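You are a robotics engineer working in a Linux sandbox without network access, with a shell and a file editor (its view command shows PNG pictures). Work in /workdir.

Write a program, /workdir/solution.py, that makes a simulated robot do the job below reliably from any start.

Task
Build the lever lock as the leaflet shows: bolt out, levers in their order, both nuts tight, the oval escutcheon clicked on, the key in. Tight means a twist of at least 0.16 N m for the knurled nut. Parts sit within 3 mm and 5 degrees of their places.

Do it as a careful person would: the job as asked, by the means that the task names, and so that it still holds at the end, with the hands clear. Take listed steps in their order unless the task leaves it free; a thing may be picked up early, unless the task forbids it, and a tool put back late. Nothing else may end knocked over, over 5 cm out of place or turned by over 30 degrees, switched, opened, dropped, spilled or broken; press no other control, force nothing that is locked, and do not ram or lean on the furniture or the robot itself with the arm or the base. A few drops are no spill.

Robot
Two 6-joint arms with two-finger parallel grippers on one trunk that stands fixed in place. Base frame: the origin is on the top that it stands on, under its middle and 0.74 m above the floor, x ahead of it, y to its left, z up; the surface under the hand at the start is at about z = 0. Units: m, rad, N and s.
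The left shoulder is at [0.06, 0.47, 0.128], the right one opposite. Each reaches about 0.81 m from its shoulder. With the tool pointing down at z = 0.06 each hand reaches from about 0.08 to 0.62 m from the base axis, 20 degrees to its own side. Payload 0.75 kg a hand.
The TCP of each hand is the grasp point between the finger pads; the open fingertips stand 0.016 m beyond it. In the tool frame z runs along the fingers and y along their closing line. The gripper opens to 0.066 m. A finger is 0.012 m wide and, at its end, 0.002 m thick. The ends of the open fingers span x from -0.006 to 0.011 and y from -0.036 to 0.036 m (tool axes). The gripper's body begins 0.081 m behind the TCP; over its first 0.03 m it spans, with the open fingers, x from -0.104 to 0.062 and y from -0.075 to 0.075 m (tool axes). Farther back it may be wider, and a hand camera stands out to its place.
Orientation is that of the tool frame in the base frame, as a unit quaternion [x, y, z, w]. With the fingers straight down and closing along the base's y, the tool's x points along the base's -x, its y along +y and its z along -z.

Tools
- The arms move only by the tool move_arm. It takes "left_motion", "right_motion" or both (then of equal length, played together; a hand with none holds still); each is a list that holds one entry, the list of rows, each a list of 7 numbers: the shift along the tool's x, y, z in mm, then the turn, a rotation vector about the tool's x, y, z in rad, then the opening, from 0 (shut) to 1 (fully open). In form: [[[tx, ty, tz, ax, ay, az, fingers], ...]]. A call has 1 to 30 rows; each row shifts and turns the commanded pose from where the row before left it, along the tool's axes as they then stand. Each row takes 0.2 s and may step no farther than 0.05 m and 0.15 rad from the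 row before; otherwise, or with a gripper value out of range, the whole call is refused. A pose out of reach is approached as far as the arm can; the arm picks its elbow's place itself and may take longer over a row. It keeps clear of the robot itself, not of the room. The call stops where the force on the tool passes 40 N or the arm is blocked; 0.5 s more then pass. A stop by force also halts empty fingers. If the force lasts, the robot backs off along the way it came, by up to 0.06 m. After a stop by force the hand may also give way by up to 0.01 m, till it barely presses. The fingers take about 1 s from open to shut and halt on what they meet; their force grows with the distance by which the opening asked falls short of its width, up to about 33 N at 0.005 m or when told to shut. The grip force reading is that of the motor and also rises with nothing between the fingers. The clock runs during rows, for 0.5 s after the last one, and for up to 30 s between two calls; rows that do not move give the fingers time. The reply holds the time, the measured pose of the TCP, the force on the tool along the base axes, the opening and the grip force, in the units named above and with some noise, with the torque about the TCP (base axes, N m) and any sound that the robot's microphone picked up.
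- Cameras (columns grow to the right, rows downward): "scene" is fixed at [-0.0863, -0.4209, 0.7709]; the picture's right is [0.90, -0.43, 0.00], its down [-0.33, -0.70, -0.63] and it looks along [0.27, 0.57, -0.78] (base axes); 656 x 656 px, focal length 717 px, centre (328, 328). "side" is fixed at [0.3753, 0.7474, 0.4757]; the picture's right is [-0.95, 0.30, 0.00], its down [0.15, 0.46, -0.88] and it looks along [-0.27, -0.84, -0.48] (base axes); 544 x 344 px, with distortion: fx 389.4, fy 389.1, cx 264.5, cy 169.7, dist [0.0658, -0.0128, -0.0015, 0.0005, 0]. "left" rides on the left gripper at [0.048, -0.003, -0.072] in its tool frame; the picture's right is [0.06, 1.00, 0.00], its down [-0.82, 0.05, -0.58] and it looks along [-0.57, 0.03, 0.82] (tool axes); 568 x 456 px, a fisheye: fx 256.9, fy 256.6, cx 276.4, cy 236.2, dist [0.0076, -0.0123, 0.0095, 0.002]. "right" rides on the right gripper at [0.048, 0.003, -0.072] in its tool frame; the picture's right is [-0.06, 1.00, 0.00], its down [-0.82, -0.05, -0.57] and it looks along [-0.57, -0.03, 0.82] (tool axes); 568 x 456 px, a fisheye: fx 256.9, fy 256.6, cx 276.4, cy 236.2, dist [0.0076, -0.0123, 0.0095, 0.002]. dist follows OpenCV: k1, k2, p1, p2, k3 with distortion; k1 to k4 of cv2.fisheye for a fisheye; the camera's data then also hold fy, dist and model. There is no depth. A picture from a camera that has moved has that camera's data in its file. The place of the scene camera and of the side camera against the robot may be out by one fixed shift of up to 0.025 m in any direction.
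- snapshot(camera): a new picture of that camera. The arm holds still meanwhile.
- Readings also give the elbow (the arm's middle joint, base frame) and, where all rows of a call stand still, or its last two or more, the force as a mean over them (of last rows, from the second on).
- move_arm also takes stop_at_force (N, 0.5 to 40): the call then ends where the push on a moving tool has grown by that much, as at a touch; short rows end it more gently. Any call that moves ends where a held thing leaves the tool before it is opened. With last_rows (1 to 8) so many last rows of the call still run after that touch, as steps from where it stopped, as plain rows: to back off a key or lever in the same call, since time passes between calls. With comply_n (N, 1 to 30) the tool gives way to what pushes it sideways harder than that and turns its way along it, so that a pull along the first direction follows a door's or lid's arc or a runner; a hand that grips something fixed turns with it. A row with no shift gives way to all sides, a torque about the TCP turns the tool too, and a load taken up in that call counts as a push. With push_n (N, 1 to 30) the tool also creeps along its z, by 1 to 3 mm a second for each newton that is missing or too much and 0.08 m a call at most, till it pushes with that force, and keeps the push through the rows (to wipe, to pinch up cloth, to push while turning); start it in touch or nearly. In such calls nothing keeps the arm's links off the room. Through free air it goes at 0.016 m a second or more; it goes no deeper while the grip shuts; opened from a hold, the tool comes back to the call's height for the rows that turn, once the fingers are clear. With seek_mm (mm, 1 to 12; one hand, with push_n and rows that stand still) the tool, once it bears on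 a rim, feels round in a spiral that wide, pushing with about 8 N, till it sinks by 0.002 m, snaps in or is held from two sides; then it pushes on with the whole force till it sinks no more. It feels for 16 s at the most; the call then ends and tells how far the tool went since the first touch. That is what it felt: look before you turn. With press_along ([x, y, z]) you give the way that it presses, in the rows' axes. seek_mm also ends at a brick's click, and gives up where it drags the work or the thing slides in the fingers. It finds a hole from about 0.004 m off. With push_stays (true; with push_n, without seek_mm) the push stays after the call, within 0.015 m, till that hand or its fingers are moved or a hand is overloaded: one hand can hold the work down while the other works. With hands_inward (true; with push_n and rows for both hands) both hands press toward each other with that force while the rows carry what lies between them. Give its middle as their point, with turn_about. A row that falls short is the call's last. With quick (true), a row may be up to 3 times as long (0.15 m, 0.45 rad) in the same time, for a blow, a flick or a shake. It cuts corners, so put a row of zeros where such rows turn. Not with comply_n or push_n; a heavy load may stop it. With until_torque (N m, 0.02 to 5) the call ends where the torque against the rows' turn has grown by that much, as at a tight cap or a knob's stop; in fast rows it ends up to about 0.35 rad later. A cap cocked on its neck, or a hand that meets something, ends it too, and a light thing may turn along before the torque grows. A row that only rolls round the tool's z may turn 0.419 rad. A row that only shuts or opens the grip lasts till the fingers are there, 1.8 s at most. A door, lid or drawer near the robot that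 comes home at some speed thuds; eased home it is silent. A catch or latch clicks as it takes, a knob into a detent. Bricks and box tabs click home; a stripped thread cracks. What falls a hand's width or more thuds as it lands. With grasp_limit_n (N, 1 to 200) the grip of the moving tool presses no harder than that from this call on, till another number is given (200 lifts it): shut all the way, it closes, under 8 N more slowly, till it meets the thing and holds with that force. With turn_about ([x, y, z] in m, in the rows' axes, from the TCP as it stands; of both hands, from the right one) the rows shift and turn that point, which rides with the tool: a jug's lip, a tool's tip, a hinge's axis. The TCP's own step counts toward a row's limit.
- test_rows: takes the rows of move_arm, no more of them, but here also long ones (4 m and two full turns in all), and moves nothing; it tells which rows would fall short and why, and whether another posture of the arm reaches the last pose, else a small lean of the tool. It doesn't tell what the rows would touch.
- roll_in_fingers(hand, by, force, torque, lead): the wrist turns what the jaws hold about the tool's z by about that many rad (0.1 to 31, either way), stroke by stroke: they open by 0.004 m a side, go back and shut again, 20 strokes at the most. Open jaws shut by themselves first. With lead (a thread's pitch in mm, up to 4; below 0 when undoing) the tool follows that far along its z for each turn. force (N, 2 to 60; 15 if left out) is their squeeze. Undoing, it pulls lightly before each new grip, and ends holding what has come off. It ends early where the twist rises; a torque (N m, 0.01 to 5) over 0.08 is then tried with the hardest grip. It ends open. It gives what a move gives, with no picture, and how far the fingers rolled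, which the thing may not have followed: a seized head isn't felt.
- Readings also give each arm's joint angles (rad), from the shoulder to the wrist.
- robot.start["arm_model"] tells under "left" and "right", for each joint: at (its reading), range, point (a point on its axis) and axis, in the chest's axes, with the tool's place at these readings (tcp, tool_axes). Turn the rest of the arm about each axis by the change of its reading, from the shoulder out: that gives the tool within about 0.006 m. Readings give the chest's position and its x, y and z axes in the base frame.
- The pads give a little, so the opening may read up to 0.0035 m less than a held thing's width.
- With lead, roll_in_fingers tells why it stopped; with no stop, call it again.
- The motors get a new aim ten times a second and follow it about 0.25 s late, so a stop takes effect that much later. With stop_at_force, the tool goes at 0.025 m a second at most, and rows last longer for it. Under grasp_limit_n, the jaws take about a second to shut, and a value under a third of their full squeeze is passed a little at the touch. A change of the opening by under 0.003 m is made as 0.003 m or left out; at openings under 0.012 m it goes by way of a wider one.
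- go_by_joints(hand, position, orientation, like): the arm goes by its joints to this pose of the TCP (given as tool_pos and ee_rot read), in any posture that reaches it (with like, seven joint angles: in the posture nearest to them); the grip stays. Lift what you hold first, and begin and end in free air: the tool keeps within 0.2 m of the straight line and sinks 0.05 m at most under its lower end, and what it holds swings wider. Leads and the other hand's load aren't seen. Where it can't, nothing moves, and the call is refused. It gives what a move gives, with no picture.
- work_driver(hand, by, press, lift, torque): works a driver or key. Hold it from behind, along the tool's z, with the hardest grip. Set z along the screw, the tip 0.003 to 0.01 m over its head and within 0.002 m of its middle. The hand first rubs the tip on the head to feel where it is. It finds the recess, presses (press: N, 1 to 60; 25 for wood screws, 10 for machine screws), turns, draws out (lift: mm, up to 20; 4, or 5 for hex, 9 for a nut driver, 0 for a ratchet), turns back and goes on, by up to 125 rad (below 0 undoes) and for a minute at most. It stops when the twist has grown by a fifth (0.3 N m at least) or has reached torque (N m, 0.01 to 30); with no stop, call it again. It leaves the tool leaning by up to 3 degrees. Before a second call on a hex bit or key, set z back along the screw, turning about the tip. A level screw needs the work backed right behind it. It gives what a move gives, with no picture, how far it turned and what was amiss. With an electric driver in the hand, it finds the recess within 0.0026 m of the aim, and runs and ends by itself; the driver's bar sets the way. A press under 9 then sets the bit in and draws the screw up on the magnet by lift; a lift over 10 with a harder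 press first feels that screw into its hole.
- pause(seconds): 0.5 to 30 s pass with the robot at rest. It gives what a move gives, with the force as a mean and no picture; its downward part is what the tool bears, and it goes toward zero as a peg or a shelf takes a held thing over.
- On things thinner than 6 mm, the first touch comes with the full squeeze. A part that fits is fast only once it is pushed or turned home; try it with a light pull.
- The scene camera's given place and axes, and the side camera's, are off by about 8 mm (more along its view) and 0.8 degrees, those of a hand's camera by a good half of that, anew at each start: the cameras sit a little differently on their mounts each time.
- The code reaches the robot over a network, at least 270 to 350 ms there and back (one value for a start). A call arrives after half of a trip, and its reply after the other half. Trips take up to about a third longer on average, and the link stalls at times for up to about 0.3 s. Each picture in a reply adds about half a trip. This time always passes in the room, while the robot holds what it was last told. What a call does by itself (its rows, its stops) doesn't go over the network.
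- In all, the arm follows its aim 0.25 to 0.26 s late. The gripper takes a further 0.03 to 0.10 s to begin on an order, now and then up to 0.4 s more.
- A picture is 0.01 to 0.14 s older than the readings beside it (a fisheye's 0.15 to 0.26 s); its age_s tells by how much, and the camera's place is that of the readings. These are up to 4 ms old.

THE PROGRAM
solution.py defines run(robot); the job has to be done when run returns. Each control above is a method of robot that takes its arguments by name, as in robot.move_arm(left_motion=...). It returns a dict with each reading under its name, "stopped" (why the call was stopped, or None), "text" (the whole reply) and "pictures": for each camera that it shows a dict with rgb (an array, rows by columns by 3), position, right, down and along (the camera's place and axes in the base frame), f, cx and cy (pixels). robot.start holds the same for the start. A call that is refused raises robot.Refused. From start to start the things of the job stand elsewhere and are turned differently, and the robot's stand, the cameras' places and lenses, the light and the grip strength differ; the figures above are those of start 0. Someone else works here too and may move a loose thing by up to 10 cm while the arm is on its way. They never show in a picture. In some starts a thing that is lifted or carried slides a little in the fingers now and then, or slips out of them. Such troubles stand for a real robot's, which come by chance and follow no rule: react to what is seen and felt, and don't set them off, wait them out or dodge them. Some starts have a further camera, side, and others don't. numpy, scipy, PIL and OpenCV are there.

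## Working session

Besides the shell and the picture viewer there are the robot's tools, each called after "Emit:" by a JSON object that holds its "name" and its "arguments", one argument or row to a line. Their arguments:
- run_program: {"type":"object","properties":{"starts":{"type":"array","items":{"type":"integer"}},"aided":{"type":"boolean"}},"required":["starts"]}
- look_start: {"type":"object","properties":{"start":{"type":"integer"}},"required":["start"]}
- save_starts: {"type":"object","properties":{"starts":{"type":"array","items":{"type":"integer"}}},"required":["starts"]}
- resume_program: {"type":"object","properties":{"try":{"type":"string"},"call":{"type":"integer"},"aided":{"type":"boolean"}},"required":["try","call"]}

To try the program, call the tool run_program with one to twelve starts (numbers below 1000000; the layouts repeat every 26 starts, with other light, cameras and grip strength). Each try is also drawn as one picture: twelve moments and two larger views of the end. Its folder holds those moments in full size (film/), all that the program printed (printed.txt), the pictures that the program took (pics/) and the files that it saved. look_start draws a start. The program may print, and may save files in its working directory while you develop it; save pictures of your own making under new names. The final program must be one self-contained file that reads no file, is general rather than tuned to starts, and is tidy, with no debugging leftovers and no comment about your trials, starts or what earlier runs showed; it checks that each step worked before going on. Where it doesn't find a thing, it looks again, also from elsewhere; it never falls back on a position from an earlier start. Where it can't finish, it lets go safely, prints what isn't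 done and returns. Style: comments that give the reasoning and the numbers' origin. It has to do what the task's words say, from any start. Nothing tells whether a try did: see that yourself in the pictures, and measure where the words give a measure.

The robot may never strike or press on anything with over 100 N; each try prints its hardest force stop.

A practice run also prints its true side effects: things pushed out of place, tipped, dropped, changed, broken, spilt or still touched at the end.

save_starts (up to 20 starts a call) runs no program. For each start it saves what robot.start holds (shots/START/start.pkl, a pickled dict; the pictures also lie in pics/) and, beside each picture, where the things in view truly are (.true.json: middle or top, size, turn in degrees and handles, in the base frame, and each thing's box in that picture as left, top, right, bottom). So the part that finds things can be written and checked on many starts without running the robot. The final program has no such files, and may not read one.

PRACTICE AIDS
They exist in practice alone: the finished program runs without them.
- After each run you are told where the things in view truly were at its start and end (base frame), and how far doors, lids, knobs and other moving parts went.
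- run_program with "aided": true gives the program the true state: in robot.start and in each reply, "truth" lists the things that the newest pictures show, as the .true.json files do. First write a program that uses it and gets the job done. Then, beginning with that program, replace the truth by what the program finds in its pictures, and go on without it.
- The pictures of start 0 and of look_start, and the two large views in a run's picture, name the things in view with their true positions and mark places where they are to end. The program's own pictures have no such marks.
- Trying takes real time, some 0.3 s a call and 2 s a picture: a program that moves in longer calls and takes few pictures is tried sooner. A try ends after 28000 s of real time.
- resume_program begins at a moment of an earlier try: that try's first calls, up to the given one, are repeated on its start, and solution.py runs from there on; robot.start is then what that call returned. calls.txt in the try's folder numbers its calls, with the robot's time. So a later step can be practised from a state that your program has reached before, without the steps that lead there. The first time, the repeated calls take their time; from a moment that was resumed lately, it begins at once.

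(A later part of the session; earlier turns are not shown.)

```bash
cd /workdir && cat src/e_* src/h_*
```

```text
# --------------------------------------------------------------------------------------
# The kit, measured in close hand pictures. The world frame has its origin under the middle
# of the case, on the board; the bolt shoots along +y. Each part's own axes are those of the
# world once it is in its place.
# --------------------------------------------------------------------------------------

TABLE = -12.0                       # the board is 12 mm thick
BOARD = (-141, 129, -300, 300)
FLOOR, RIM = 3.0, 23.0              # heights of the case's floor and of its walls
PIVOT, KEYHOLE, BOSS = (22, -34), (-10, 8), (-16.5, 7.9)
STUDS = [(41, 49), (-34, -48)]
STUD_TOP, PIVOT_TOP = 36.0, 33.0
THREAD, PITCH = 5.5, 0.8            # a nut slides down its stud to this height, and is screwed from there
HOLDER = (-76, -250)                # the hole of the key's holder
PLATE, LEVER = 3.0, 2.5             # thickness of the bolt's plate and of a lever
CAP = 2.0                           # and of the cap's plate
LEAFLET = (193, 420, 265)           # how far it leans back, its width and its height


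def case_prisms():
    wall = [(35.6, 62), (48.5, 62), (50, 60.5), (50, -60.5), (48.5, -62), (-48.5, -62), (-50, -60.5), (-50, 60.5),
            (-48.5, 62), (8.4, 62), (8.4, 59), (-47, 59), (-47, -59), (47, -59), (47, 59), (35.6, 59)]
    prisms = [Prism(wall, FLOOR, RIM), Prism(rounded_box(-50, 50, -62, 62, 2), 0, FLOOR, rims=""),
              Prism(oval(*KEYHOLE, 5.8), FLOOR, 7, [oval(*KEYHOLE, 3)], rims="t"),
              Prism(oval(*PIVOT, 3), FLOOR, 30, rims=""), Prism(oval(*PIVOT, 1.8), 30, PIVOT_TOP, rims="t"),
              Prism(box(36.75, 38.5, -27.8, 7.8), FLOOR, 11.2, rims="tb")]
    for stud in STUDS:
        prisms += [Prism(oval(*stud, 4.1), FLOOR, RIM, rims="t"), Prism(oval(*stud, 2.5), RIM, STUD_TOP, rims="ts")]
    for side in (1, -1):            # the ward block's two pins, and the two ends of the comb's pocket
        prisms += [Prism(oval(-34, 8 + 18 * side, 2.35), FLOOR, 15.5, rims=""),
                   Prism(oval(-34, 8 + 18 * side, 1.3), 15.5, 18, rims="t")]
        end = np.array([(47, 22.85), (38.5, 22.85), (38.5, 17.8), (36.75, 17.8), (36.75, 24.6), (47, 24.6)])
        prisms.append(Prism(end * (1, side) + (0, -10), FLOOR, 19))
    return prisms


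def fixture_prisms():
    """The case, the blocks that hold it, the key's holder and the board's label."""
    corner = np.array([(50, 48), (59, 48), (59, 71), (38, 71), (38, 62), (50, 62)])
    return case_prisms() + [Prism(corner * (a, b), 0, 9, rims="") for a in (1, -1) for b in (1, -1)] + [
        Prism(box(-19, 15, -12, 12) + HOLDER, 0, 26, [box(-14.5, 3.2, -3.2, 3.2) + HOLDER], rims=""),
        Prism(box(-138, -123.5, 195.5, 293), -1, 0, rims="t", sparse=2)]


def board_prisms():
    """The board, two pegs, and the stands of the escutcheon and of the levers."""
    return [Prism(box(*BOARD), TABLE, 0, rims="tb", sparse=3), Prism(oval(-106, -135, 10, 22), 0, 10, rims=""),
            *(Prism(oval(x, -262, 2, corners=8), 0, 7, rims="") for x in (14, 75)),
            *(Prism(box(x - 6, x + 6, y - 4, y + 56), 0, 10, rims="") for x in (69, -6, -81) for y in (120, 225))]


class Grip:
    """The pads close along `axis` on a part that is `width` wide there, their tips 3 mm beyond
    `centre`. The hand may pitch about that axis, and stay up to `give` mm higher to keep
    clear. A grip that is not `final` only serves to turn the part over or to move it; one
    with a `cost` is a second choice. The tips keep `clear` mm off the ground; for a thin part
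    that is below zero, and they come down on the ground lightly."""

    def __init__(self, centre, axis, width, give, pitches=(0,), final=True, pad=PAD, cost=0, clear=0.7):
        self.width, self.give, self.final, self.cost, self.clear = width, give, final, cost, clear
        across = turn(Z, 90 * axis[0]) @ turn(X, 90 * axis[2]) @ turn(Y, 90 * axis[2])
        self.holds = [pose(centre) @ turn(axis, pitch) @ across @ turn(Z, yaw) @ DOWN @ shift(-pad, 0, 3 - TIP)
                      for pitch in pitches for yaw in (0, 180)]


ANY_PITCH, SOME_PITCH = np.arange(-180, 180, 7.5), np.arange(-50, 51, 10)


class Part:
    """`seat` is its place in the lock; it first meets the lock `entry` mm above that, and may be
    let go `drop` mm above it. It shows its `colour` round the point `mark`. `alike` are moves
    after which it is the same, `rests` the ways that it can lie on a flat top, and `falls` more
    such ways, which only a fall brings about. From its `brinks` it topples over upright."""

    def __init__(self, name, shape, colour, seat, grips, entry, drop, mark=None, alike=(), rests=(), falls=(), brinks=()):
        self.name, self.shape, self.colour, self.seat = name, shape, colour, seat
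        self.grips, self.entry, self.drop = grips, entry, drop
        self.mark = shape.middle if mark is None else np.array(mark, float)
        self.alike, self.usual_rests = [np.eye(4), *alike], [np.eye(4), *rests]
        self.falls, self.brinks = list(falls), list(brinks)
        self.close_up = shape       # its shape with all that shows while it is in the hand
        self.pose = None            # where it was seen last
        self.placed = False         # on or in the lock, though perhaps not yet fast
        self.upset = False          # something went wrong with it, so it may lie anyhow
        self.failures = []          # tool poses at which it could not be taken

    @property
    def rests(self):
        return self.usual_rests + self.falls * self.upset

    def lying(self, turned, spot, level):
        """Its pose when it is turned that way, with its mark over the spot, on a top at that level."""
        x, y, _ = carry(turned, self.mark)
        return shift(spot[0] - x, spot[1] - y, level - carry(turned, self.shape.corners)[:, 2].min()) @ turned

    def nearest_rest(self, T):
        """What is left of that pose once the nearest way of lying flat is taken out of it."""
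        return min((T @ alike @ inverse(rest) for rest in self.rests for alike in self.alike), key=tilt_of)

    def levelled(self, T):
        """That pose; if it is within 4 degrees of lying flat, it is made to lie quite flat."""
        left, middle = self.nearest_rest(T), pose(carry(T, self.shape.middle))
        return middle @ turn(np.cross(left[:3, 2], Z), tilt_of(left)) @ inverse(middle) @ T if tilt_of(left) < 4 else T

    def apart(self, A, B):
        """How far two poses of it differ: (mm, degrees)."""
        middle = pose(self.shape.middle)
        return min((gap(A @ alike @ middle, B @ middle) for alike in self.alike), key=lambda both: both[1])

    def is_seated(self, T, pinned=True):
        """Whether that pose is down in its place or, if it need not be `pinned` there, on top of it."""
        aside, high, askew = (1.8, 1.5, 4) if pinned else (6, 4, 12)
        middle = pose(self.shape.middle)
        offs = [as_step(inverse(self.seat @ alike @ middle) @ T @ middle) for alike in self.alike]
        return any(np.hypot(*off[:2]) < aside and off[2] < high and np.abs(off[3:5]).max() < askew
                   and (abs(off[5]) < askew or len(offs) > 2) for off in offs)

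    @property
    def middle(self):
        return carry(self.pose, self.shape.middle)


def brink(axis, end):
    """A thin part's pose when it is raised by 72 degrees about one of its ends."""
    return pose(end) @ turn(axis, 72) @ pose(-np.array(end))


def comb():
    # Six bright leaves, one for each lever, show on both sides and leave a dark strip below.
    # From afar they run together, and only their common outline is seen.
    body, corners = [Prism(box(-3.6, 3.6, -22, 22), 0, 19)], box(-20.3, 20.3, 3.1, 17.4)
    gaps = [((-20.3, z), (20.3, z)) for leaf in range(5) for z in np.array([4.7, 5.75]) + leaf * LEVER]
    outline, stripes = ([((3.85 * side, *a), (3.85 * side, *b), side * X) for side in (1, -1) for a, b in lines]
                        for lines in (list(zip(corners, np.roll(corners, 1, 0))), gaps))
    part = Part("spring comb", Shape(body, outline, 1.5), "blued", shift(42.75, -10, FLOOR),
                [Grip((-2.6, 0, 16), Y, 44, 1), Grip((0, 0, 10), Y, 44, 4.5, ANY_PITCH, False),
                 Grip((0, 0, 10), X, 7.7, 4, final=False), Grip((0, 0, 9.5), Z, 19, 2, (0, 180), False)],
                16, 4, alike=[turn(Z, 180)], rests=[turn(Y, 90)])
    part.close_up = Shape(body, outline + stripes, 1.5)
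    return part


def ward():
    half = np.array([(-6, 23), (-5, 24), (15, 24), (16, 23), (16, 13.2), (12.6, 11), (8.7, 4.2)])
    outline = np.vstack([half, half[::-1] * (1, -1)])
    shape = Shape([Prism(outline, 0, 16, [oval(0, y, 2.65, corners=16) for y in (18, -18)])], spacing=1.5)
    return Part("ward block", shape, "brass", shift(-34, 8, FLOOR),
                [Grip((4, 0, 10), Y, 48, 3), Grip((5, 0, 8), Y, 48, 4, ANY_PITCH, False),
                 *(Grip((5, y, 9), X, 22, 3, SOME_PITCH, False) for y in (18, -18))], 15, 2,
                rests=[turn(Y, 90), turn(Y, -90)])


def bolt():
    plate = [(13, -7.3), (13, 70), (-13, 70), (-13, 46), (-8, 46), (-8, 37.3), (-13, 37.3), (-13, -7.3)]
    shape = Shape([Prism(plate, 0, 4, [box(-3.5, 3.5, -3.8, 14.8)], rims="t"), Prism(box(-13, 13, 70, 110), 0, 18),
                   Prism(box(-2, 2, 46, 50), 4, 25.5, rims="ts")], spacing=1.5)
    return Part("bolt", shape, "brass", shift(*PIVOT, FLOOR),
                [Grip((0, 90, 11), Y, 40, 3), Grip((0, 105, 12), X, 26, 2),
                 Grip((0, 90, 9), Y, 40, 3, ANY_PITCH, False), Grip((0, 85, 9), X, 26, 4, SOME_PITCH, False)],
                PIVOT_TOP - FLOOR, 2, (0, 90, 8), rests=[turn(Y, 90), turn(Y, -90)], falls=[turn(X, 172)])


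def lever(colour, level, belly, slot):
    """The levers differ in how far their belly stands out and in where the gate's slot is."""
    outline = [(14, 20), (14, 61), (-12, 61), (-belly, 56), (2.9 - belly, 42), (-belly, 28), (-12, 20),
               (-9.1, -4), (-4, -9), (4, -9), (10, -4)]
    gate = [(side * x + (slot if x < 2 else 0), y) for side in (1, -1) for x, y in
            [(4.3, 33.1), (4.3, 38.8), (1.6, 38.8), (1.6, 45.1), (4.3, 45.1), (4.3, 51)][::side]]
    shape = Shape([Prism(outline, 0, LEVER, [oval(0, 0, 3.3), gate], rims="f")],
                  [((14, 27.8, z), (-belly, 27.8, z), out) for z, out in ((LEVER, Z), (0, -Z))], 1.5)
    height = FLOOR + PLATE + level * LEVER
    # The fingers have the most room in the case at its head. Near its shoulder, though, an arm
    # can only get at the other end. It may drop the last bit once it is on the bolt's stump.
    places = [((14 - belly) / 2, 57.5, 14 + belly, 0), ((14 - belly) / 2, 25, 14 + belly, 4), (0.7, 2, 22, 7)]
    grips = [Grip((x, y, -0.5), X, width, 4, SOME_PITCH[1:-1], cost=cost, clear=-1.2) for x, y, width, cost in places]
    grips += [Grip((x, y, 1.2), X, width, 4, ANY_PITCH, False, clear=-1.2) for x, y, width, _ in places[::2]]
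    return Part(colour + " lever", shape, colour, shift(*PIVOT, height), grips, PIVOT_TOP - height, min(26 - height, 10),
                (0, 13, LEVER), falls=[turn(X, 180)], brinks=[brink(X, (0, -9, 0)), brink(-X, (0, 61, 0))])


def cap():
    a = np.radians(np.linspace(-140, 140, 17))
    keyhole = np.vstack([3.1 * np.c_[np.cos(a), np.sin(a)], [(-2.6, 1.85), (-14.8, 1.85), (-14.8, -1.85), (-2.6, -1.85)]])
    holes = [oval(*stud, 2.9) for stud in STUDS] + [oval(*PIVOT, 3.7), box(18.6, 25.5, -1.9, 17.9)]
    shape = Shape([Prism(rounded_box(-50, 50, -62, 62, 3), 0, CAP, holes, rims="t"),
                   Prism(oval(*BOSS, 31.4, 18.9, 32), CAP, 13, [keyhole + KEYHOLE]),
                   Prism(oval(*BOSS, 31.4, 18.9, 32), 13, 15, [oval(*BOSS, 29, 17.2, 32)], rims="t")])
    return Part("cap", shape, "steel", shift(z=RIM), [Grip((*BOSS, 8), Y, 40, 3)], STUD_TOP - RIM, 1, (0, 0, CAP))


def nut(stud):
    hole = [oval(0, 0, 2.7, corners=16)]
    shape = Shape([Prism(oval(0, 0, 11.7), 5, 14, hole), Prism(oval(0, 0, 5.5, corners=16), 0, 5, hole)], spacing=1.5)
    # The final grip has the nut on the tool's own axis, about which the wrist will turn it.
    return Part("nut", shape, "brass", shift(*stud, RIM + CAP),
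                [Grip((0, 0, 9.5), Y, 23.4, 1.5, pad=0), Grip((0, 0, 9.5), Y, 23.4, 3, ANY_PITCH, False),
                 Grip((0, 0, 7), Z, 14, 2, final=False)],
                STUD_TOP - RIM - CAP, 0, alike=[turn(Z, a) for a in range(15, 360, 15)],
                rests=[turn(Y, 90), turn(Y, 180)], falls=[turn(Y, 39)])


def escutcheon():
    # A thin, shiny dome: only its rim and its slot show steadily. That the slot lies higher than
    # the rim is all that tells which way up it is.
    rim, top, slot = oval(0, 0, 28.2, 16.6, 32), oval(0, 0, 17, 7.5), rounded_box(-9.8, 9.8, -3.3, 3.3, 2.5)
    lines = [((*a, z), (*b, z), out) for ring, z, out in ((rim, 1, Z), (rim, 0, -Z), (slot, 3.5, Z), (slot, 3.4, -Z))
             for a, b in zip(ring, np.roll(ring, 1, 0))]
    shape = Shape([Prism(rim, 0, 1, [top], rims=""), Prism(top, 3.4, 3.5, [slot], rims="")], lines, 1.5)
    grips = [Grip((0, 0, 1), Y, 33, 3, clear=-1.2), Grip((0, 0, 1), X, 56.4, 3, cost=4, clear=-1.2),
             Grip((0, 0, 1.5), Y, 33, 4, ANY_PITCH, False, clear=-1.2)]
    return Part("escutcheon", shape, "steel", shift(*BOSS, RIM + 13), grips, 2, 5, alike=[turn(Z, 180)],
                falls=[turn(X, 180)], brinks=[brink(Y, (28.2, 0, 0))])


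def key():
    shape = Shape([Prism(oval(0, 0, 2.65, corners=16), 0, 57, rims="bs"),
                   Prism(oval(0, 70, 14, corners=32), -1.9, 1.9, [oval(0, 70, 7.7)], turn(X, 90)),
                   Prism(box(-13.2, -2, -1.2, 1.2), 5.5, 17)], spacing=1.5)
    grip = Grip((0, 0, 70), X, 28, 5, ANY_PITCH)
    # From straight above, the hand's camera would see the ring alone and not where the tip is.
    grip.holds = [hold for hold in grip.holds if abs(carry(hold, (48, 0, -72))[1]) > 40]
    grips = [grip, Grip((0, 0, 45), X, 5.3, 2, (90, -90), False, cost=3, clear=-1.2)]
    return Part("key", shape, "steel", shift(*KEYHOLE, FLOOR), grips, RIM + 17.5 - FLOOR, 3, (0, 0, 60),
                rests=[turn(X, 90), turn(X, -90)])


def kit():
    """The parts in the order of the leaflet's steps."""
    levers = [("red", 19.0, -1.4), ("white", 13.2, 1.6), ("blue", 16.1, 0.1),
              ("black", 21.0, -2.4), ("green", 14.6, 0.8), ("purple", 17.6, -0.7)]
    return [comb(), ward(), bolt(), *(lever(colour, level, *cut) for level, (colour, *cut) in enumerate(levers)),
            cap(), *map(nut, STUDS), escutcheon(), key()]

# --------------------------------------------------------------------------------------
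# Searching: what stands out from the bare board and table, and which part lies there how
# --------------------------------------------------------------------------------------

def beyond_board(points):
    x, y = points[..., 0], points[..., 1]
    return np.maximum.reduce([BOARD[0] - x, x - BOARD[1], BOARD[2] - y, y - BOARD[3]])


# Places all over the work area, 2 mm apart, at half the height of a part that lies there.
SPOTS = grid(np.arange(-240, 290, 2.0), np.arange(-440, 380, 2.0), [6]).reshape(410, 265, 3)
SPOTS[..., 2] += TABLE * (beyond_board(SPOTS) > 0)

# Colours as logarithms of brightness, red / green and green / blue, against the grey table:
# the usual value and its spread, as measured in hand pictures under many lights.
WOOD, GLARE = np.array([0, 0.15, 0.18]), np.array([0.55, 0, -0.04])
PAINT = (0.35, 0.2, 0.17)
COLOURS = {"red": ((0.1, 0.62, 0.02), PAINT), "white": (GLARE, PAINT), "blue": ((0.03, -0.3, -0.44), PAINT),
           "black": ((-0.4, 0.03, 0), PAINT), "green": ((-0.08, -0.52, 0.38), PAINT), "purple": ((0.1, 0.34, -0.53), PAINT),
           "steel": ((0.3, 0, -0.04), (0.7, 0.1, 0.12)), "blued": ((-0.25, 0, -0.07), (0.7, 0.08, 0.09)),
           "brass": ((-0.05, 0.15, 0.48), (0.5, 0.12, 0.16))}


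def likeness(colour, name):
    """From 0 to 1. Glare washes a paint out in part, and brass altogether."""
    usual, spread = COLOURS[name]
    return np.max([(1 - 0.6 * wash) * np.exp(-(((colour - usual - wash * (GLARE - usual)) / spread) ** 2).sum(-1))
                   for wash in ((0, 0.33, 0.66, 1) if name == "brass" else (0, 0.3))], axis=0)


def silhouette(view, things):
    covered = np.zeros_like(view.free)
    for shape, T in things:
        for prism in shape.prisms:
            pixels = np.round(16 * np.clip(view.project(carry(T, prism.corners)), -999, 1999)).astype(np.int32)
            n = len(pixels) // 2
            for face in [pixels[n:]] + [pixels[[i, (i + 1) % n, (i + 1) % n + n, i + n]] for i in range(n)]:
                cv2.fillPoly(covered, [face], 1, shift=4)
    return covered


class Foreground:
    """For each pixel of a view: its colour, how much it stands out from the bare ground
    (0 to 1), and whether it shows a place at which a loose part could be."""

    def __init__(self, view, ground):
        height, width = view.free.shape
        pixels = grid(np.arange(width), np.arange(height), [0]).reshape(height, width, 3)[..., :2]
        upper, lower = (view.on_level(pixels, z) for z in (0, TABLE))
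        board = beyond_board(upper) < 0
        near = (view.free > 0) & (np.linalg.norm(lower - view.eye, axis=2) < 2.2 * (view.eye[2] - TABLE))
        self.open = near.copy()
        for z in (TABLE + 1, 0, 15, 30, 50, 70, 95, 120, 150):
            cells = np.clip(view.on_level(pixels, z)[..., :2] - Relief.CORNER, 0, (859, 1239)).astype(int)
            self.open &= (ground[cells[..., 1], cells[..., 0]] < z) | (board & (z < 0))
        light = np.log(view.smoothed + 8)
        colour = np.dstack([light.mean(2), light[..., 0] - light[..., 1], light[..., 1] - light[..., 2]])
        surfaces = [(self.open & board, WOOD), (self.open & ~board & (beyond_board(lower) > 0), 0 * WOOD)]
        most, own = max(surfaces, key=lambda surface: surface[0].sum())
        self.colour = colour = colour - (np.median(colour[most], axis=0) - own).astype(np.float32)
        differences, wide = [], (int(560 / view.eye[2] ** 0.5),) * 2
        for surface, bare in surfaces:
            bare = np.median(colour[surface], axis=0) if surface.sum() > 3000 else bare
            # Shadows are soft, so the bare ground's colour is the local mean of what is like it.
            for limits in ((0.5, 0.08, 0.12), (0.2, 0.05, 0.07), (0.12, 0.04, 0.05)):
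                like = (surface & (np.abs(colour - bare) < limits).all(2))[..., None].astype(np.float32)
                total, count = (cv2.blur(cv2.blur(image, wide), wide) for image in (colour * like, like))
                bare = (total + 0.01 * bare) / (count[..., None] + 0.01)
            off = (colour - bare) / (0.25, 0.05, 0.06)
            off[..., 0] = np.maximum(off[..., 0], -0.55 * off[..., 0])      # darker may be a shadow
            differences.append((off ** 2).sum(2))
        # Along the board's edge, either ground will do, and so will the wood of its dark side.
        side = (((colour - WOOD) / (1.5, 0.1, 0.12)) ** 2).sum(2) + 9 * (colour[..., 0] > WOOD[0] + 0.15)
        edge = (beyond_board(upper) > -4) & (np.minimum(beyond_board(upper), beyond_board(lower)) < 4)
        difference = np.where(edge, np.minimum.reduce([*differences, side]), np.where(board, *differences))
        self.stands_out = (difference ** 2 / (difference ** 2 + 1)).astype(np.float32)
        # The board's own edges would speak for any long, thin part, so they are not counted.
        self.view = copy.copy(view)
        self.view.free, self.view.maps = view.free.copy(), {}
        for z, level in ((0, upper), (TABLE, lower)):
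            self.view.free[(np.abs(beyond_board(level)) < (view.eye[2] - z) / 130) & ((z == 0) | ~board)] = 0


def top_view(foregrounds, things):
    """The foregrounds laid together over SPOTS, without the things that are known: how much
    each spot stands out, and its colour."""
    total, colour, count = 0, 0, 1e-3
    for foreground in foregrounds:
        view = foreground.view
        unknown = (foreground.open & (widen(silhouette(view, things), 2) == 0)).astype(np.float32)
        pixels = view.project(SPOTS)
        weight = view.sample(unknown, pixels) * unit(view.eye - SPOTS)[..., 2] ** 3
        total = total + weight * view.sample(foreground.stands_out, pixels)
        colour = colour + weight[..., None] * view.sample(foreground.colour, pixels)
        count = count + weight
    return total / (count + 0.05), colour / count[..., None]


def find_leaflet(views):
    """The middle and direction of the leaflet's foot. Of all places for it, this is the one at
    which its white margin is the most brighter than what lies just outside."""
    def contrast(poses, inner, outer):
        total = 0
        for view in views:
            light = np.log(view.smoothed.min(2) + 8)
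            a, b = (view.project(np.array([carry(T, points) for T in poses])) for points in (inner, outer))
            total = total + (np.clip(view.sample(light, a) - view.sample(light, b), -0.4, 0.4)
                             * view.is_free(a) * view.is_free(b)).sum(1)
        return total

    def placed(x, y, yaw):
        return shift(x, y, TABLE) @ turn(Z, yaw)

    slope = unit((LEAFLET[0], 0, LEAFLET[2]))
    foot = grid([0], np.arange(-150, 151, 10), [0])
    feet = grid(np.arange(130, 290, 2), [0], np.arange(-15, 15.1, 0.75))
    x, _, yaw = feet[contrast([placed(*place) for place in feet], foot + 4 * slope, foot - 4 * X).argmax()]
    sides = np.array([up * slope + side * LEAFLET[1] / 2 * Y for up in range(5, 100, 5) for side in (1, -1)])
    inward = -np.sign(sides * Y)
    feet = [(*carry(placed(x, 0, yaw), along * Y)[:2], yaw) for along in range(-130, 131, 2)]
    return feet[contrast([placed(*place) for place in feet], sides + 4 * inward, sides - 4 * inward).argmax()]


def candidates(part, stands_out, colour, count):
    """The spots that look most like the part's mark."""
    size = np.clip(np.ptp(part.shape.corners[:, :2], axis=0).min() / 6, 2.5, 12)
    merit = cv2.GaussianBlur((stands_out * likeness(colour, part.colour)).astype(np.float32), (0, 0), size)
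    merit -= 0.5 * cv2.GaussianBlur(merit, (0, 0), 3 * size)
    peaks = np.argwhere((merit == widen(merit, 9)) & (merit > 0.04))
    spots = [SPOTS[i, j] for i, j in sorted(peaks, key=lambda peak: -merit[tuple(peak)])[:count]]
    # Standing in its holder, the key is too thin and too tall to show in a view from the top.
    return [np.r_[HOLDER, 40.0]] * (part.name == "key") + spots


def postures(part, spot, relief):
    """The ways in which the part may lie at the spot, in groups of (how far it may be tilted from
    them, poses): flat in each of its rests, or leaning on the board's edge."""
    at_edge = abs(beyond_board(spot)) < np.ptp(part.shape.corners, axis=0).max() / 2 + 5
    edge = np.cross(Z, [beyond_board(spot + way) - beyond_board(spot) for way in (X, Y, Z)])
    levels = relief.under(spot + grid([-12, 0, 12], [-12, 0, 12], [0]), 2)
    levels = {*levels[levels < 42], *((0.0, TABLE) if at_edge else ())} or {TABLE}      # higher is the robot
    for rest in part.rests[part.name == "key":]:        # the key cannot stand on its tip
        turns = [turn(Z, yaw) @ rest for yaw in range(0, 360 // (len(part.alike) if abs(rest[2, 2]) > 0.95 else 1), 10)]
        for level in levels:
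            yield 1, [part.lying(turned, spot, level) for turned in turns]
        if at_edge:
            yield 6, [part.lying(turn(edge, lean) @ turned, spot, TABLE) for turned in turns for lean in (9, 20, 31)]


def leanings(part, T, relief):
    """Poses like that one in which the part leans, whichever way, on what is under it."""
    middle = pose(carry(T, part.shape.middle))
    return [relief.lowered(part.shape, middle @ turn(turn(Z, way)[:3, 0], lean) @ turn(Z, yaw) @ inverse(middle) @ T)
            for way, lean, yaw in grid(range(0, 360, 45), (10, 22, 35), (-10, 0, 10))]


def in_holder(part, T):
    return part.name == "key" and T is not None and np.linalg.norm(T[:2, 3] - HOLDER) < 10 and tilt_of(T) < 10


def unrest(part, T, relief):
    """By how many mm the part would be sunk into what is under it, or hang in the air."""
    points = carry(T, part.shape.skin)
    clear = points[:, 2] - relief.under(points, 2)
    sunk, hanging = (relief.under(points, -2) - points[:, 2]).max(), clear.min()
    if tilt_of(part.nearest_rest(T)) > 6:
        # A leaning part has to touch something higher up, too.
        hanging = max(hanging, clear[points[:, 2] - clear > points[:, 2].min() + 2].min(initial=6))
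    return max(sunk - 1, 0) + max(hanging - 1, 0)


def rate(part, found, foregrounds, relief, things):
    """Rates a fit by its edges, by how much more its silhouette stands out than a narrow ring
    round it, by the colour at its mark, by stray edges on its plain faces, and by whether the
    part could rest like that. A part rates 0.65 to 1.2, an empty place below 0.45."""
    inside, outside, colours, strays = [], [], [np.full(10, 0.3)], [np.zeros(40)]
    mark = Shape([Prism(box(-7, 7, -7, 7), -3, 0, rims="t")]), found.pose @ pose(part.mark)
    for foreground in foregrounds:
        view = foreground.view
        own = silhouette(view, [(part.shape, found.pose)])
        ring = (widen(own, 5) > widen(own, 1)) & (silhouette(view, things) == 0)
        inside.append(foreground.stands_out[(own > 0) & foreground.open])
        outside.append(foreground.stands_out[ring & foreground.open])
        colours.append(likeness(foreground.colour[(own & silhouette(view, [mark]) > 0) & foreground.open], part.colour))
        index, pixels, _, _ = view.outline(part.shape, found.pose)
        pixels, drawn = np.round(pixels).astype(np.int32), 1 - own
        drawn[pixels[:, 1], pixels[:, 0]] = 1
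        if part.shape.painted[index].any():     # what painted lines enclose may be patterned
            cv2.fillConvexPoly(drawn, cv2.convexHull(pixels[part.shape.painted[index]]), 1)
        strays.append(view.edge_maps(0).max(0)[(widen(drawn, 3) == 0) & (view.free > 0)] / 255)
    inside, outside, colour, stray = (sum(map(np.sum, values)) / max(sum(map(len, values)), 1)
                                      for values in (inside, outside, colours, strays))
    found.rating = found.support + 0.5 * (inside - outside - stray) - 2 * max(0.25 - colour, 0)
    if not in_holder(part, found.pose):
        found.rating -= 0.04 * unrest(part, found.pose, relief)
    return found


def examine(part, spot, foregrounds, relief, things, hints):
    """Rated fits of the part at the spot, best first. `hints` are poses at which it was seen."""
    around = spot + grid([-20, 0, 20], [-20, 0, 20], [0])
    clear = [(f.view.sample(np.float32(f.open), f.view.project(around)).mean() ** 3 / np.linalg.norm(f.view.eye - spot) ** 2, f)
             for f in foregrounds]
    best = max(quality for quality, _ in clear)
    foregrounds = [f for quality, f in sorted(clear, key=lambda item: -item[0])[:3] if quality >= 0.15 * best]
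    views = [f.view for f in foregrounds]
    things = [(shape, T) for shape, T in things if np.linalg.norm(carry(T, shape.corners) - spot, axis=1).min() < 100]

    def rated(T, tilt):
        cov = doubt((4, 4, 1 + 0.3 * tilt, tilt, tilt, 6), pose(part.shape.middle, T[:3, :3].T))
        return rate(part, fit(part.shape, T, views, cov, (5, 4, 3, 2, 1.5), others=things), foregrounds, relief, things)

    def best_of(groups, radius):
        guesses = []
        for tilt, poses in groups:
            slid = [slide(views[:2], part.shape, T, radius) for T in poses]
            slid = [(score - 0.02 * unrest(part, T, relief), T, tilt) for score, T in slid]
            guesses += sorted(slid, key=lambda guess: -guess[0])[:3]
        return [rated(T, tilt) for _, T, tilt in sorted(guesses, key=lambda guess: -guess[0])[:12]]

    fits = best_of(postures(part, spot, relief), np.clip(np.ptp(part.shape.corners, axis=0)[:2].min() / 4 + 9, 12, 24))
    if part.name == "key" and np.linalg.norm(spot[:2] - HOLDER) < 15:       # the holder's slot takes it one way only
        fits.append(rated(shift(*HOLDER), 1.5))
    if part.upset:
        likeliest = []
        for T in hints + [found.pose for found in sorted(fits, key=lambda found: -found.support)]:
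            if all(max(part.apart(T, other)) > 15 for other in likeliest):
                likeliest.append(T)
        fits += [rated(T, 6) for T in hints] + best_of([(6, leanings(part, T, relief)) for T in likeliest[:3]], 12)
    return sorted(fits, key=lambda found: -found.rating)
```

```bash
cd /workdir && cat sub.py mk.sh sec.sh && cat src/z_log.py && cat ex/full.py ex/late.py && ls runs 2>/dev/null | tail -12; ls | head -80
```

```text
def sub(f,a,b,n=1):
    import glob
    f=glob.glob('/workdir/src/'+f+'*')[0]
    s=open(f).read(); assert s.count(a)>=1,(f,a); assert n==0 or s.count(a)==1,('many',f,a); open(f,'w').write(s.replace(a,b))
#!/bin/bash
# mk.sh [experiment]: build solution.py
cd /workdir
if [ -z "$1" ]; then cat src/[a-y]_*.py > solution.py; else cat src/[a-y]_*.py src/z_log.py ex/$1.py > solution.py; fi
python3 -m py_compile solution.py && wc -l solution.py
#!/bin/bash
# sec.sh run from to [grep -v pattern]
awk -v a=$2 -v b=$3 '{n=substr($1,2,length($1)-2)+0; if (n>=a && n<=b) print}' runs/$1/notes.txt | grep -Ev "${4:-world}" | sed 's/  */ /g' | cut -c1-${5:-170}
import pickle,time,traceback,resource
np.set_printoptions(precision=2, suppress=True, linewidth=170)
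LOG=[]; NOTES=[]; CTX={'tag':'','t0':time.time()}
def note(*a):
    s=' '.join(str(x) for x in a); NOTES.append(f"[{len(LOG)}] "+s)
_print=print
def print(*a): note('PRINT',*a); _print(f'[{len(LOG)}]',*a)
class Spy:
    def __init__(s,r): s.r=r; s.start=r.start; s.Refused=r.Refused; s.n=0; CTX['truth']=r.start.get('truth')
    def __getattr__(s,k):
        f=getattr(s.r,k)
        def call(**a):
            t=time.time()
            if t-CTX['t0']>CTX.get('budget',6000): raise RuntimeError('budget')
            rep=f(**a); s.n+=1
            e={kk:v for kk,v in rep.items() if kk!='pictures'}
            e['pictures']={c:{**p,'rgb':cv2.imencode('.png',p['rgb'])[1]} for c,p in rep['pictures'].items()}
            LOG.append(dict(kind=k,args=a,rep=e,tag=CTX['tag'],t0=t-CTX['t0'],t1=time.time()-CTX['t0']))
            if k=='snapshot': CTX['truth']=rep.get('truth')
            if rep.get('stopped'): note('STOPPED',k,rep['stopped'])
            if rep.get('heard'): note('HEARD',rep['heard'])
            if k=='roll_in_fingers': note('rolled',rep.get('fingers rolled'),rep.get('strokes'))
            if 'push_n' in a: note('push',a['push_n'],rep['left_tool_pos'],rep['left_mean force'])
            return rep
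        return call
def true_of(part):
    n={'bolt':'lock bolt','cap':'lock cap','nut':'knurled nut','escutcheon':'oval escutcheon','key':'six-lever key'}.get(part.name,part.name.replace(' lever','-tipped lever'))
    T=[t for t in (CTX['truth'] or []) if t['name']==n]
    if not T or 'C' not in CTX: return None
    for t in CTX['truth']:
        if t['name']=='lever lock case': CTX['C']=np.r_[np.array(t['centre'][:2])*1000,12]; CTX['Cy']=wrap(t['yaw']+90)
    a=CTX.get('Cy',0); a=a if abs(a)<20 else 0
    return [(turn(Z,-a)[:3,:3]@(np.array(t['centre'])*1000-CTX['C']),wrap(t['yaw']+90-a),t['tilt']) for t in T]
def tr(part,T):
    ts=true_of(part)
    if not ts or T is None: return ''
    m=carry(T,part.shape.middle); t=min(ts,key=lambda t:np.linalg.norm(t[0]-m))
    return f"| err {np.round(m-t[0],1)} yaw {wrap(yaw_of(T)-t[1]):.1f} tilt {tilt_of(T):.1f}/{t[2]}"
def where(part): return 'None' if part.pose is None else f'{np.round(part.middle,1)} y{yaw_of(part.pose):.0f} t{tilt_of(part.pose):.0f}'
def hook(cls,name,after,before=None):
    f=getattr(cls,name) if isinstance(cls,type) else cls[name]
    def g(*a,**k):
        if before: before(*a,**k)
        r=f(*a,**k)
        if after: after(r,*a,**k)
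        return r
    if isinstance(cls,type): setattr(cls,name,g)
    else: cls[name]=g
G=globals()
def _look(view,scene,arm):
    LOG[-1].update(cam=view.pose.copy(),tool=arm.tool,opening=arm.opening,hand=arm.hand,mount=arm.mount,q=arm.q.copy(),parts=[None if p.pose is None else p.pose.copy() for p in scene.parts],fits=[],leaflet=scene.leaflet,state=arm.state.copy(),hold=arm.hold if arm.held else None)
hook(Scene,'look',_look); hook(Scene,'find_case',_look)
_learn=Arm.learn
def learn(arm,view,world):
    T=arm.tool; _learn(arm,view,world); note(f'  world {world.support:.2f} n{world.count:.0f} jump',as_step(inverse(T)@arm.tool))
Arm.learn=learn
def keep(scene,part,T,s):
    for e in LOG[::-1]:
        if 'fits' in e: e['fits'].append((scene.parts.index(part),T.copy(),s)); break
def _track(f,scene,part,view,guess,*a,**k):
    keep(scene,part,f.pose,f.support)
    note(f'  track {part.name} {f.support:.2f} n{f.count:.0f} d',as_step(inverse(guess)@f.pose),tr(part,f.pose))
hook(Scene,'track',_track)
_fit=fit
def fit(*a,**k):
    f=_fit(*a,**k); CTX.setdefault('fits',[]).append(f); del CTX['fits'][:-20]; return f
def _hand(r,scene,arm):
    p=arm.held; f=[f for f in CTX['fits'] if f.pose is p.pose][0]; keep(scene,p,p.pose,f.support)
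    note(f'  hand {p.name} {f.support:.2f} n{f.count:.0f}','SLID' if arm.anchor is not CTX['anchor'] else '','d',as_step(inverse(CTX['hold'])@arm.hold),'seat',as_step(inverse(p.seat)@p.pose),tr(p,p.pose))
hook(G,'check_hand',_hand,lambda scene,arm:CTX.update(hold=arm.hold,anchor=arm.anchor))
def _examine(fs,part,spot,F,*a):
    note(f'  examine {part.name} at',np.round(spot),len(F),[(float(round(f.rating,2)),int(tilt_of(f.pose))) for f in fs[:4]],tr(part,fs[0].pose if fs else None))
hook(G,'examine',_examine)
hook(G,'search',lambda r,scene,part,*a:note('search',part.name,where(part)))
hook(G,'inspect',lambda r,scene,part:(note('inspect',part.name,r,where(part)),r and keep(scene,part,part.pose,1)))
_rate=rate
def rate(*a):
    f=_rate(*a); CTX['rating']=f.rating; return f
hook(G,'check_place',lambda r,scene,arm,part,first:first and note(f'  rating {CTX["rating"]:.2f}'))
hook(G,'plan',lambda t,scene,part:note('take None') if t is None else note('take',t.arm.hand,f'{t.cost:.1f} lean {lean_of(part.pose@t.alike@t.hold):.0f}',as_step(t.hold),t.opening,None if t.put is None else as_step(t.put),f'{time.time()-CTX["tp"]:.1f}s'),lambda *a:CTX.update(tp=time.time()))
hook(G,'seating',None)
for _n in ('pick','set_down','lead_in','wiggle','check_seat','screw_down','click_on','put_away','find'): hook(G,_n,None,lambda *a,_n=_n,**k:note('--',_n))
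def _assemble(scene,part):
    CTX['tag']=part.name; note('=====',part.name,int(time.time()-CTX['t0']),'s')
    if len(LOG): open('notes.txt','w').write('\n'.join(NOTES)+'\n')
hook(G,'assemble',None,_assemble)
_follow=Arm.follow
def follow(arm,path,*a,**k):
    q0=arm.q.copy(); s0=arm.slack.copy(); r=_follow(arm,path,*a,**k); T=arm.tool_at(path[-1]); A=arm.tool
    LOG[-1].update(q0=q0,goal=np.array(path[-1]),q1=arm.q.copy(),band=arm.band.copy(),slack0=s0,touching=k.get('touching',False),hand=arm.hand)
    note(f'move {gap(arm.tool_at(q0),T)[0]:.1f} miss',A[:3,3]-T[:3,3],f'{gap(A,T)[1]:.2f}deg F',LOG[-1]['rep'][arm.hand+'_wrist_force'],f'open {arm.opening:.1f}'); return r
Arm.follow=follow
hook(Arm,'grip',lambda r,arm,o:note('grip',round(o,1),f'-> {arm.opening:.1f}',LOG[-1]['rep'][arm.hand+'_finger_force']))
hook(Arm,'press',lambda r,arm,n:note('push',n,arm.tool[:3,3],LOG[-1]['rep'].get('left_mean force')))
work=run
def run(robot):
    spy=Spy(robot); t=CTX['t0']=time.time()
    C=[t for t in robot.start.get('truth') or [] if t['name']=='lever lock case']
    if C: CTX['C']=np.r_[np.array(C[0]['centre'][:2])*1000,12]
    try: work(spy)
    except Exception as e: note(traceback.format_exc()); _print('budget' if str(e)=='budget' else traceback.format_exc()[-700:])
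    finally:
        pickle.dump(LOG,open('log.pkl','wb')); open('notes.txt','w').write('\n'.join(NOTES)+'\n'); _print('calls',len(LOG),'secs',int(time.time()-t),'MB',resource.getrusage(0).ru_maxrss//1024)
def work(robot):
    scene = Scene(robot); survey(scene); bad=[]
    for part in scene.parts:
        ok=assemble(scene, part)
        if not ok:
            bad.append(part.name)
            for arm in scene.arms: put_away(scene, arm)
        if part.name=='cap':
            if not ok: break
            scene.fix(part)
    for arm in scene.arms:
        put_away(scene, arm); scene.park(arm)
    print('BAD',bad)
def work(robot):
    CTX['budget']=2700
    scene = Scene(robot); survey(scene); bad=[]
    for part in [scene.parts[i] for i in (9,10,12,13,11)]:
        ok=assemble(scene, part)
        if not ok:
            bad.append(part.name)
            for arm in scene.arms: put_away(scene, arm)
        if part.name=='cap':
            if not ok: break
            scene.fix(part)
    for arm in scene.arms:
        put_away(scene, arm); scene.park(arm)
    print('BAD',bad)
021_start48
021_start51
021_start55
021_start56
022_start54
022_start57
022_start59
022_start62
022_start72
022_start73
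022_start81
022_start82
__pycache__
anch5.py
cams5.pkl
cams5b.pkl
case_fit.pkl
case_fit2.pkl
case_fit3.pkl
dev.py
ex
fg.py
finger.pkl
inhand.pkl
inhand2.pkl
inhand_r0.pkl
inhand_r1.pkl
logs.py
m_bolt.py
m_case.py
m_case2.py
m_case3.py
m_finger.py
m_parts.py
mk.sh
mont.py
moves021.pkl
o1
o14
o2
o_33
o_39
o_44
o_55
old
pics
runs
s1.py
s10.py
s11.py
s12.py
s13.py
s14.py
s15.py
s16.py
s17.py
s18.py
s19.py
s2.py
s20.py
s21.py
s22.py
s23.py
s24.py
s25.py
s26.py
s3.py
s4.py
s5.py
s5b.py
s6.py
s7.py
s8.py
s9.py
s9b.py
sec.sh
sh.py
shots
solution.py
src
start0
sub.py
t.py
t2.py
t3.py
t4.py
t5.py
t6.py
t8.pkl
truth.py
v
```

```bash
cd /workdir && for r in 022_start54 022_start57 022_start59; do echo == $r; awk '/===== key/{p=1} p' runs/$r/notes.txt | grep -E "take|hand key|PRINT|lead_in|check_seat|track" | sed 's/  */ /g; s/ d \[[^]]*\]//' | cut -c1-130 | head -48; done
```

```text
== 022_start54
[531] take right 12.1 lean 30 [ 0. -3.77 82.83 -110.4 110.4 29.58] 44 None 0.2s
[536] track key 0.61 n131 | err [-2.2 2.7 -1. ] yaw -0.2 tilt 1.2/2
[538] track key 0.61 n138 | err [-0.5 1.9 -0.3] yaw 0.1 tilt 2.1/2
[542] hand key 0.60 n164 SLID seat [ -67.39 -259.32 34.09 -0.65 -0.35 0.21] | err [-0.6 0.2 0.1] yaw 0.2 tilt 0.7/2
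[542] -- lead_in
[544] hand key 0.53 n162 SLID seat [-0.31 0.74 45.74 -0.66 -0.17 0.13] | err [ 0.6 0.2 -1.3] yaw 1.1 tilt 0.7/2
[547] hand key 0.58 n163 SLID seat [ 0.25 1.1 34.86 0.84 0.18 -0.18] | err [ 0.4 0.5 -1.1] yaw -0.2 tilt 0.9/3
[552] hand key 0.52 n163 SLID seat [ 0.48 0.81 37.82 0.19 0.09 -0.44] | err [ 0.5 0.7 -1.2] yaw 0.6 tilt 0.2/3
[557] hand key 0.54 n163 SLID seat [-0.01 -3.17 37.85 -0.77 -0.02 0.18] | err [ 1. 0.4 -1.2] yaw 0.2 tilt 0.8/2
[559] hand key 0.58 n157 SLID seat [ 0.9 5.32 35. 2.12 -0.51 -0.33] | err [ 0.5 1.8 -1. ] yaw -0.3 tilt 2.2/2
[561] hand key 0.57 n159 SLID seat [ 1.44 6.82 42.05 2.68 -0.52 -0.49] | err [ 1.1 1.9 -1. ] yaw -0.5 tilt 2.7/3
[566] hand key 0.60 n159 SLID seat [ 0.56 0.45 39.73 0.28 -0.12 -0.1 ] | err [ 0.5 1.2 -1.3] yaw -0.1 tilt 0.3/0
[568] hand key 0.57 n154 SLID seat [-0.68 -0.23 30.8 -0.44 0.34 0.15] | err [ 0.6 1.1 -1.2] yaw -0.9 tilt 0.6/0
[570] hand key 0.61 n137 SLID seat [-0.6 1.48 18.03 0.59 0.27 -0.19] | err [ 0.6 1. -1. ] yaw -1.2 tilt 0.6/0
[572] hand key 0.62 n112 SLID seat [-0.23 0.74 1.26 -0.63 0.13 1.12] | err [ 0.9 1.2 -1.7] yaw 0.1 tilt 0.6/1
[575] -- check_seat
[576] track key 0.59 n117 | err [ 1.1 1. -0.7] yaw -1.5 tilt 2.6/2
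[579] PRINT BAD []
== 022_start57
[560] take right 12.1 lean 30 [ 0. -3.77 82.83 -110.4 110.4 29.58] 44 None 0.2s
[565] track key 0.72 n138 | err [-0.1 1.1 -0.5] yaw -0.1 tilt 2.3/2
[567] track key 0.68 n140 | err [-0.2 0.6 0.2] yaw -0.0 tilt 2.4/2
[571] hand key 0.62 n169 SLID seat [ -66.9 -258.86 35.23 -1.17 -1.35 0.67] | err [-0.9 -0. 0.2] yaw 0.7 tilt 1.8/2
[571] -- lead_in
[573] hand key 0.55 n169 SLID seat [-0.07 -0.43 43.41 -0.94 0.44 0.62] | err [-0.7 0.3 -0.6] yaw 1.6 tilt 1.0/1
[576] hand key 0.58 n169 SLID seat [-0.14 0.38 35.81 -0.49 0.54 -0.31] | err [-0.7 -0.3 -1.2] yaw 0.7 tilt 0.7/2
[578] hand key 0.60 n167 SLID seat [-0.22 3.48 35.75 1.48 -0.44 0.34] | err [-0.5 0.4 -0.3] yaw 1.3 tilt 1.5/1
[580] hand key 0.57 n169 SLID seat [ 1.22 4.72 44.1 1.33 -0.55 -0.16] | err [-0.2 0.8 -0.9] yaw 0.8 tilt 1.4/2
[585] hand key 0.62 n167 SLID seat [ 0.32 -0.62 36.21 0.4 -0.09 0.34] | err [ 0.3 1.1 -0.8] yaw 1.3 tilt 0.4/1
[587] hand key 0.60 n166 SLID seat [ 1.28 1.51 35.59 0.46 -0.33 0.13] | err [ 0. 1.2 -0.4] yaw 1.1 tilt 0.6/1
[589] hand key 0.62 n167 SLID seat [ 0.41 -0.71 38.23 0.09 -0.15 0.4 ] | err [ 0.3 1.2 -0.8] yaw 1.4 tilt 0.2/1
[594] hand key 0.61 n167 SLID seat [-0.13 0.74 41.32 -0.02 -0.15 -0.5 ] | err [-0.2 0.8 -0.7] yaw 0.5 tilt 0.2/1
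[596] hand key 0.54 n163 SLID seat [-1.23 0.21 30.97 -0.26 0.18 0.06] | err [-0.1 0.4 -1. ] yaw 1.1 tilt 0.3/0
[598] hand key 0.57 n149 SLID seat [ 0.35 1.91 22.05 0.47 -0.24 -0.42] | err [ 0.2 0.6 -0.9] yaw 0.6 tilt 0.5/1
[600] hand key 0.53 n116 SLID seat [-0.24 2.1 1.22 1.27 0.27 0.57] | err [-0. 1.2 -0.8] yaw 0.6 tilt 1.3/1
[603] -- check_seat
[604] track key 0.62 n121 | err [ 0.3 0.1 -0.9] yaw 1.9 tilt 1.4/1
[607] PRINT BAD []
== 022_start59
[583] take left 12.3 lean 22 [ 0. 2.06 83.22 114.93 114.93 -22.86] 44 None 0.2s
[586] track key 0.71 n123 | err [-0.1 -1.5 -0.9] yaw 0.1 tilt 2.0/2
[588] track key 0.50 n137 | err [-0.2 -1.7 -1. ] yaw -0.1 tilt 1.9/2
[594] hand key 0.42 n153 SLID seat [ -65.06 -259.18 33.55 -0.48 -2.32 0.19] | err [ 0.2 -0.8 -1.5] yaw 0.2 tilt 2.4/4
[594] -- lead_in
[596] hand key 0.49 n153 SLID seat [ 0.4 -1.13 49.15 -0.84 -0.13 -0.04] | err [ 0.3 0.5 -1.9] yaw -0.0 tilt 0.8/3
[598] hand key 0.51 n153 SLID seat [-0.01 -0.49 39.96 -0.17 0.25 0.01] | err [ 0.2 -0.4 -2. ] yaw 0.0 tilt 0.3/3
[600] hand key 0.61 n149 SLID seat [-0.79 0.25 29.79 0.35 -0.07 -0.75] | err [ 0.2 -0. -2.2] yaw -0.8 tilt 0.4/2
[602] hand key 0.59 n135 SLID seat [-0.31 0.68 21.13 -0.12 0.11 -0.53] | err [-0.2 -0.2 -1.9] yaw -0.5 tilt 0.2/2
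[604] hand key 0.57 n102 SLID seat [-0.14 -0.38 0.19 -0.73 -0.14 0.11] | err [-0.2 0.2 -1.8] yaw -0.9 tilt 0.7/2
[607] -- check_seat
[608] track key 0.63 n115 | err [0.1 0.1 0.4] yaw -0.7 tilt 2.4/2
[611] PRINT BAD []
```

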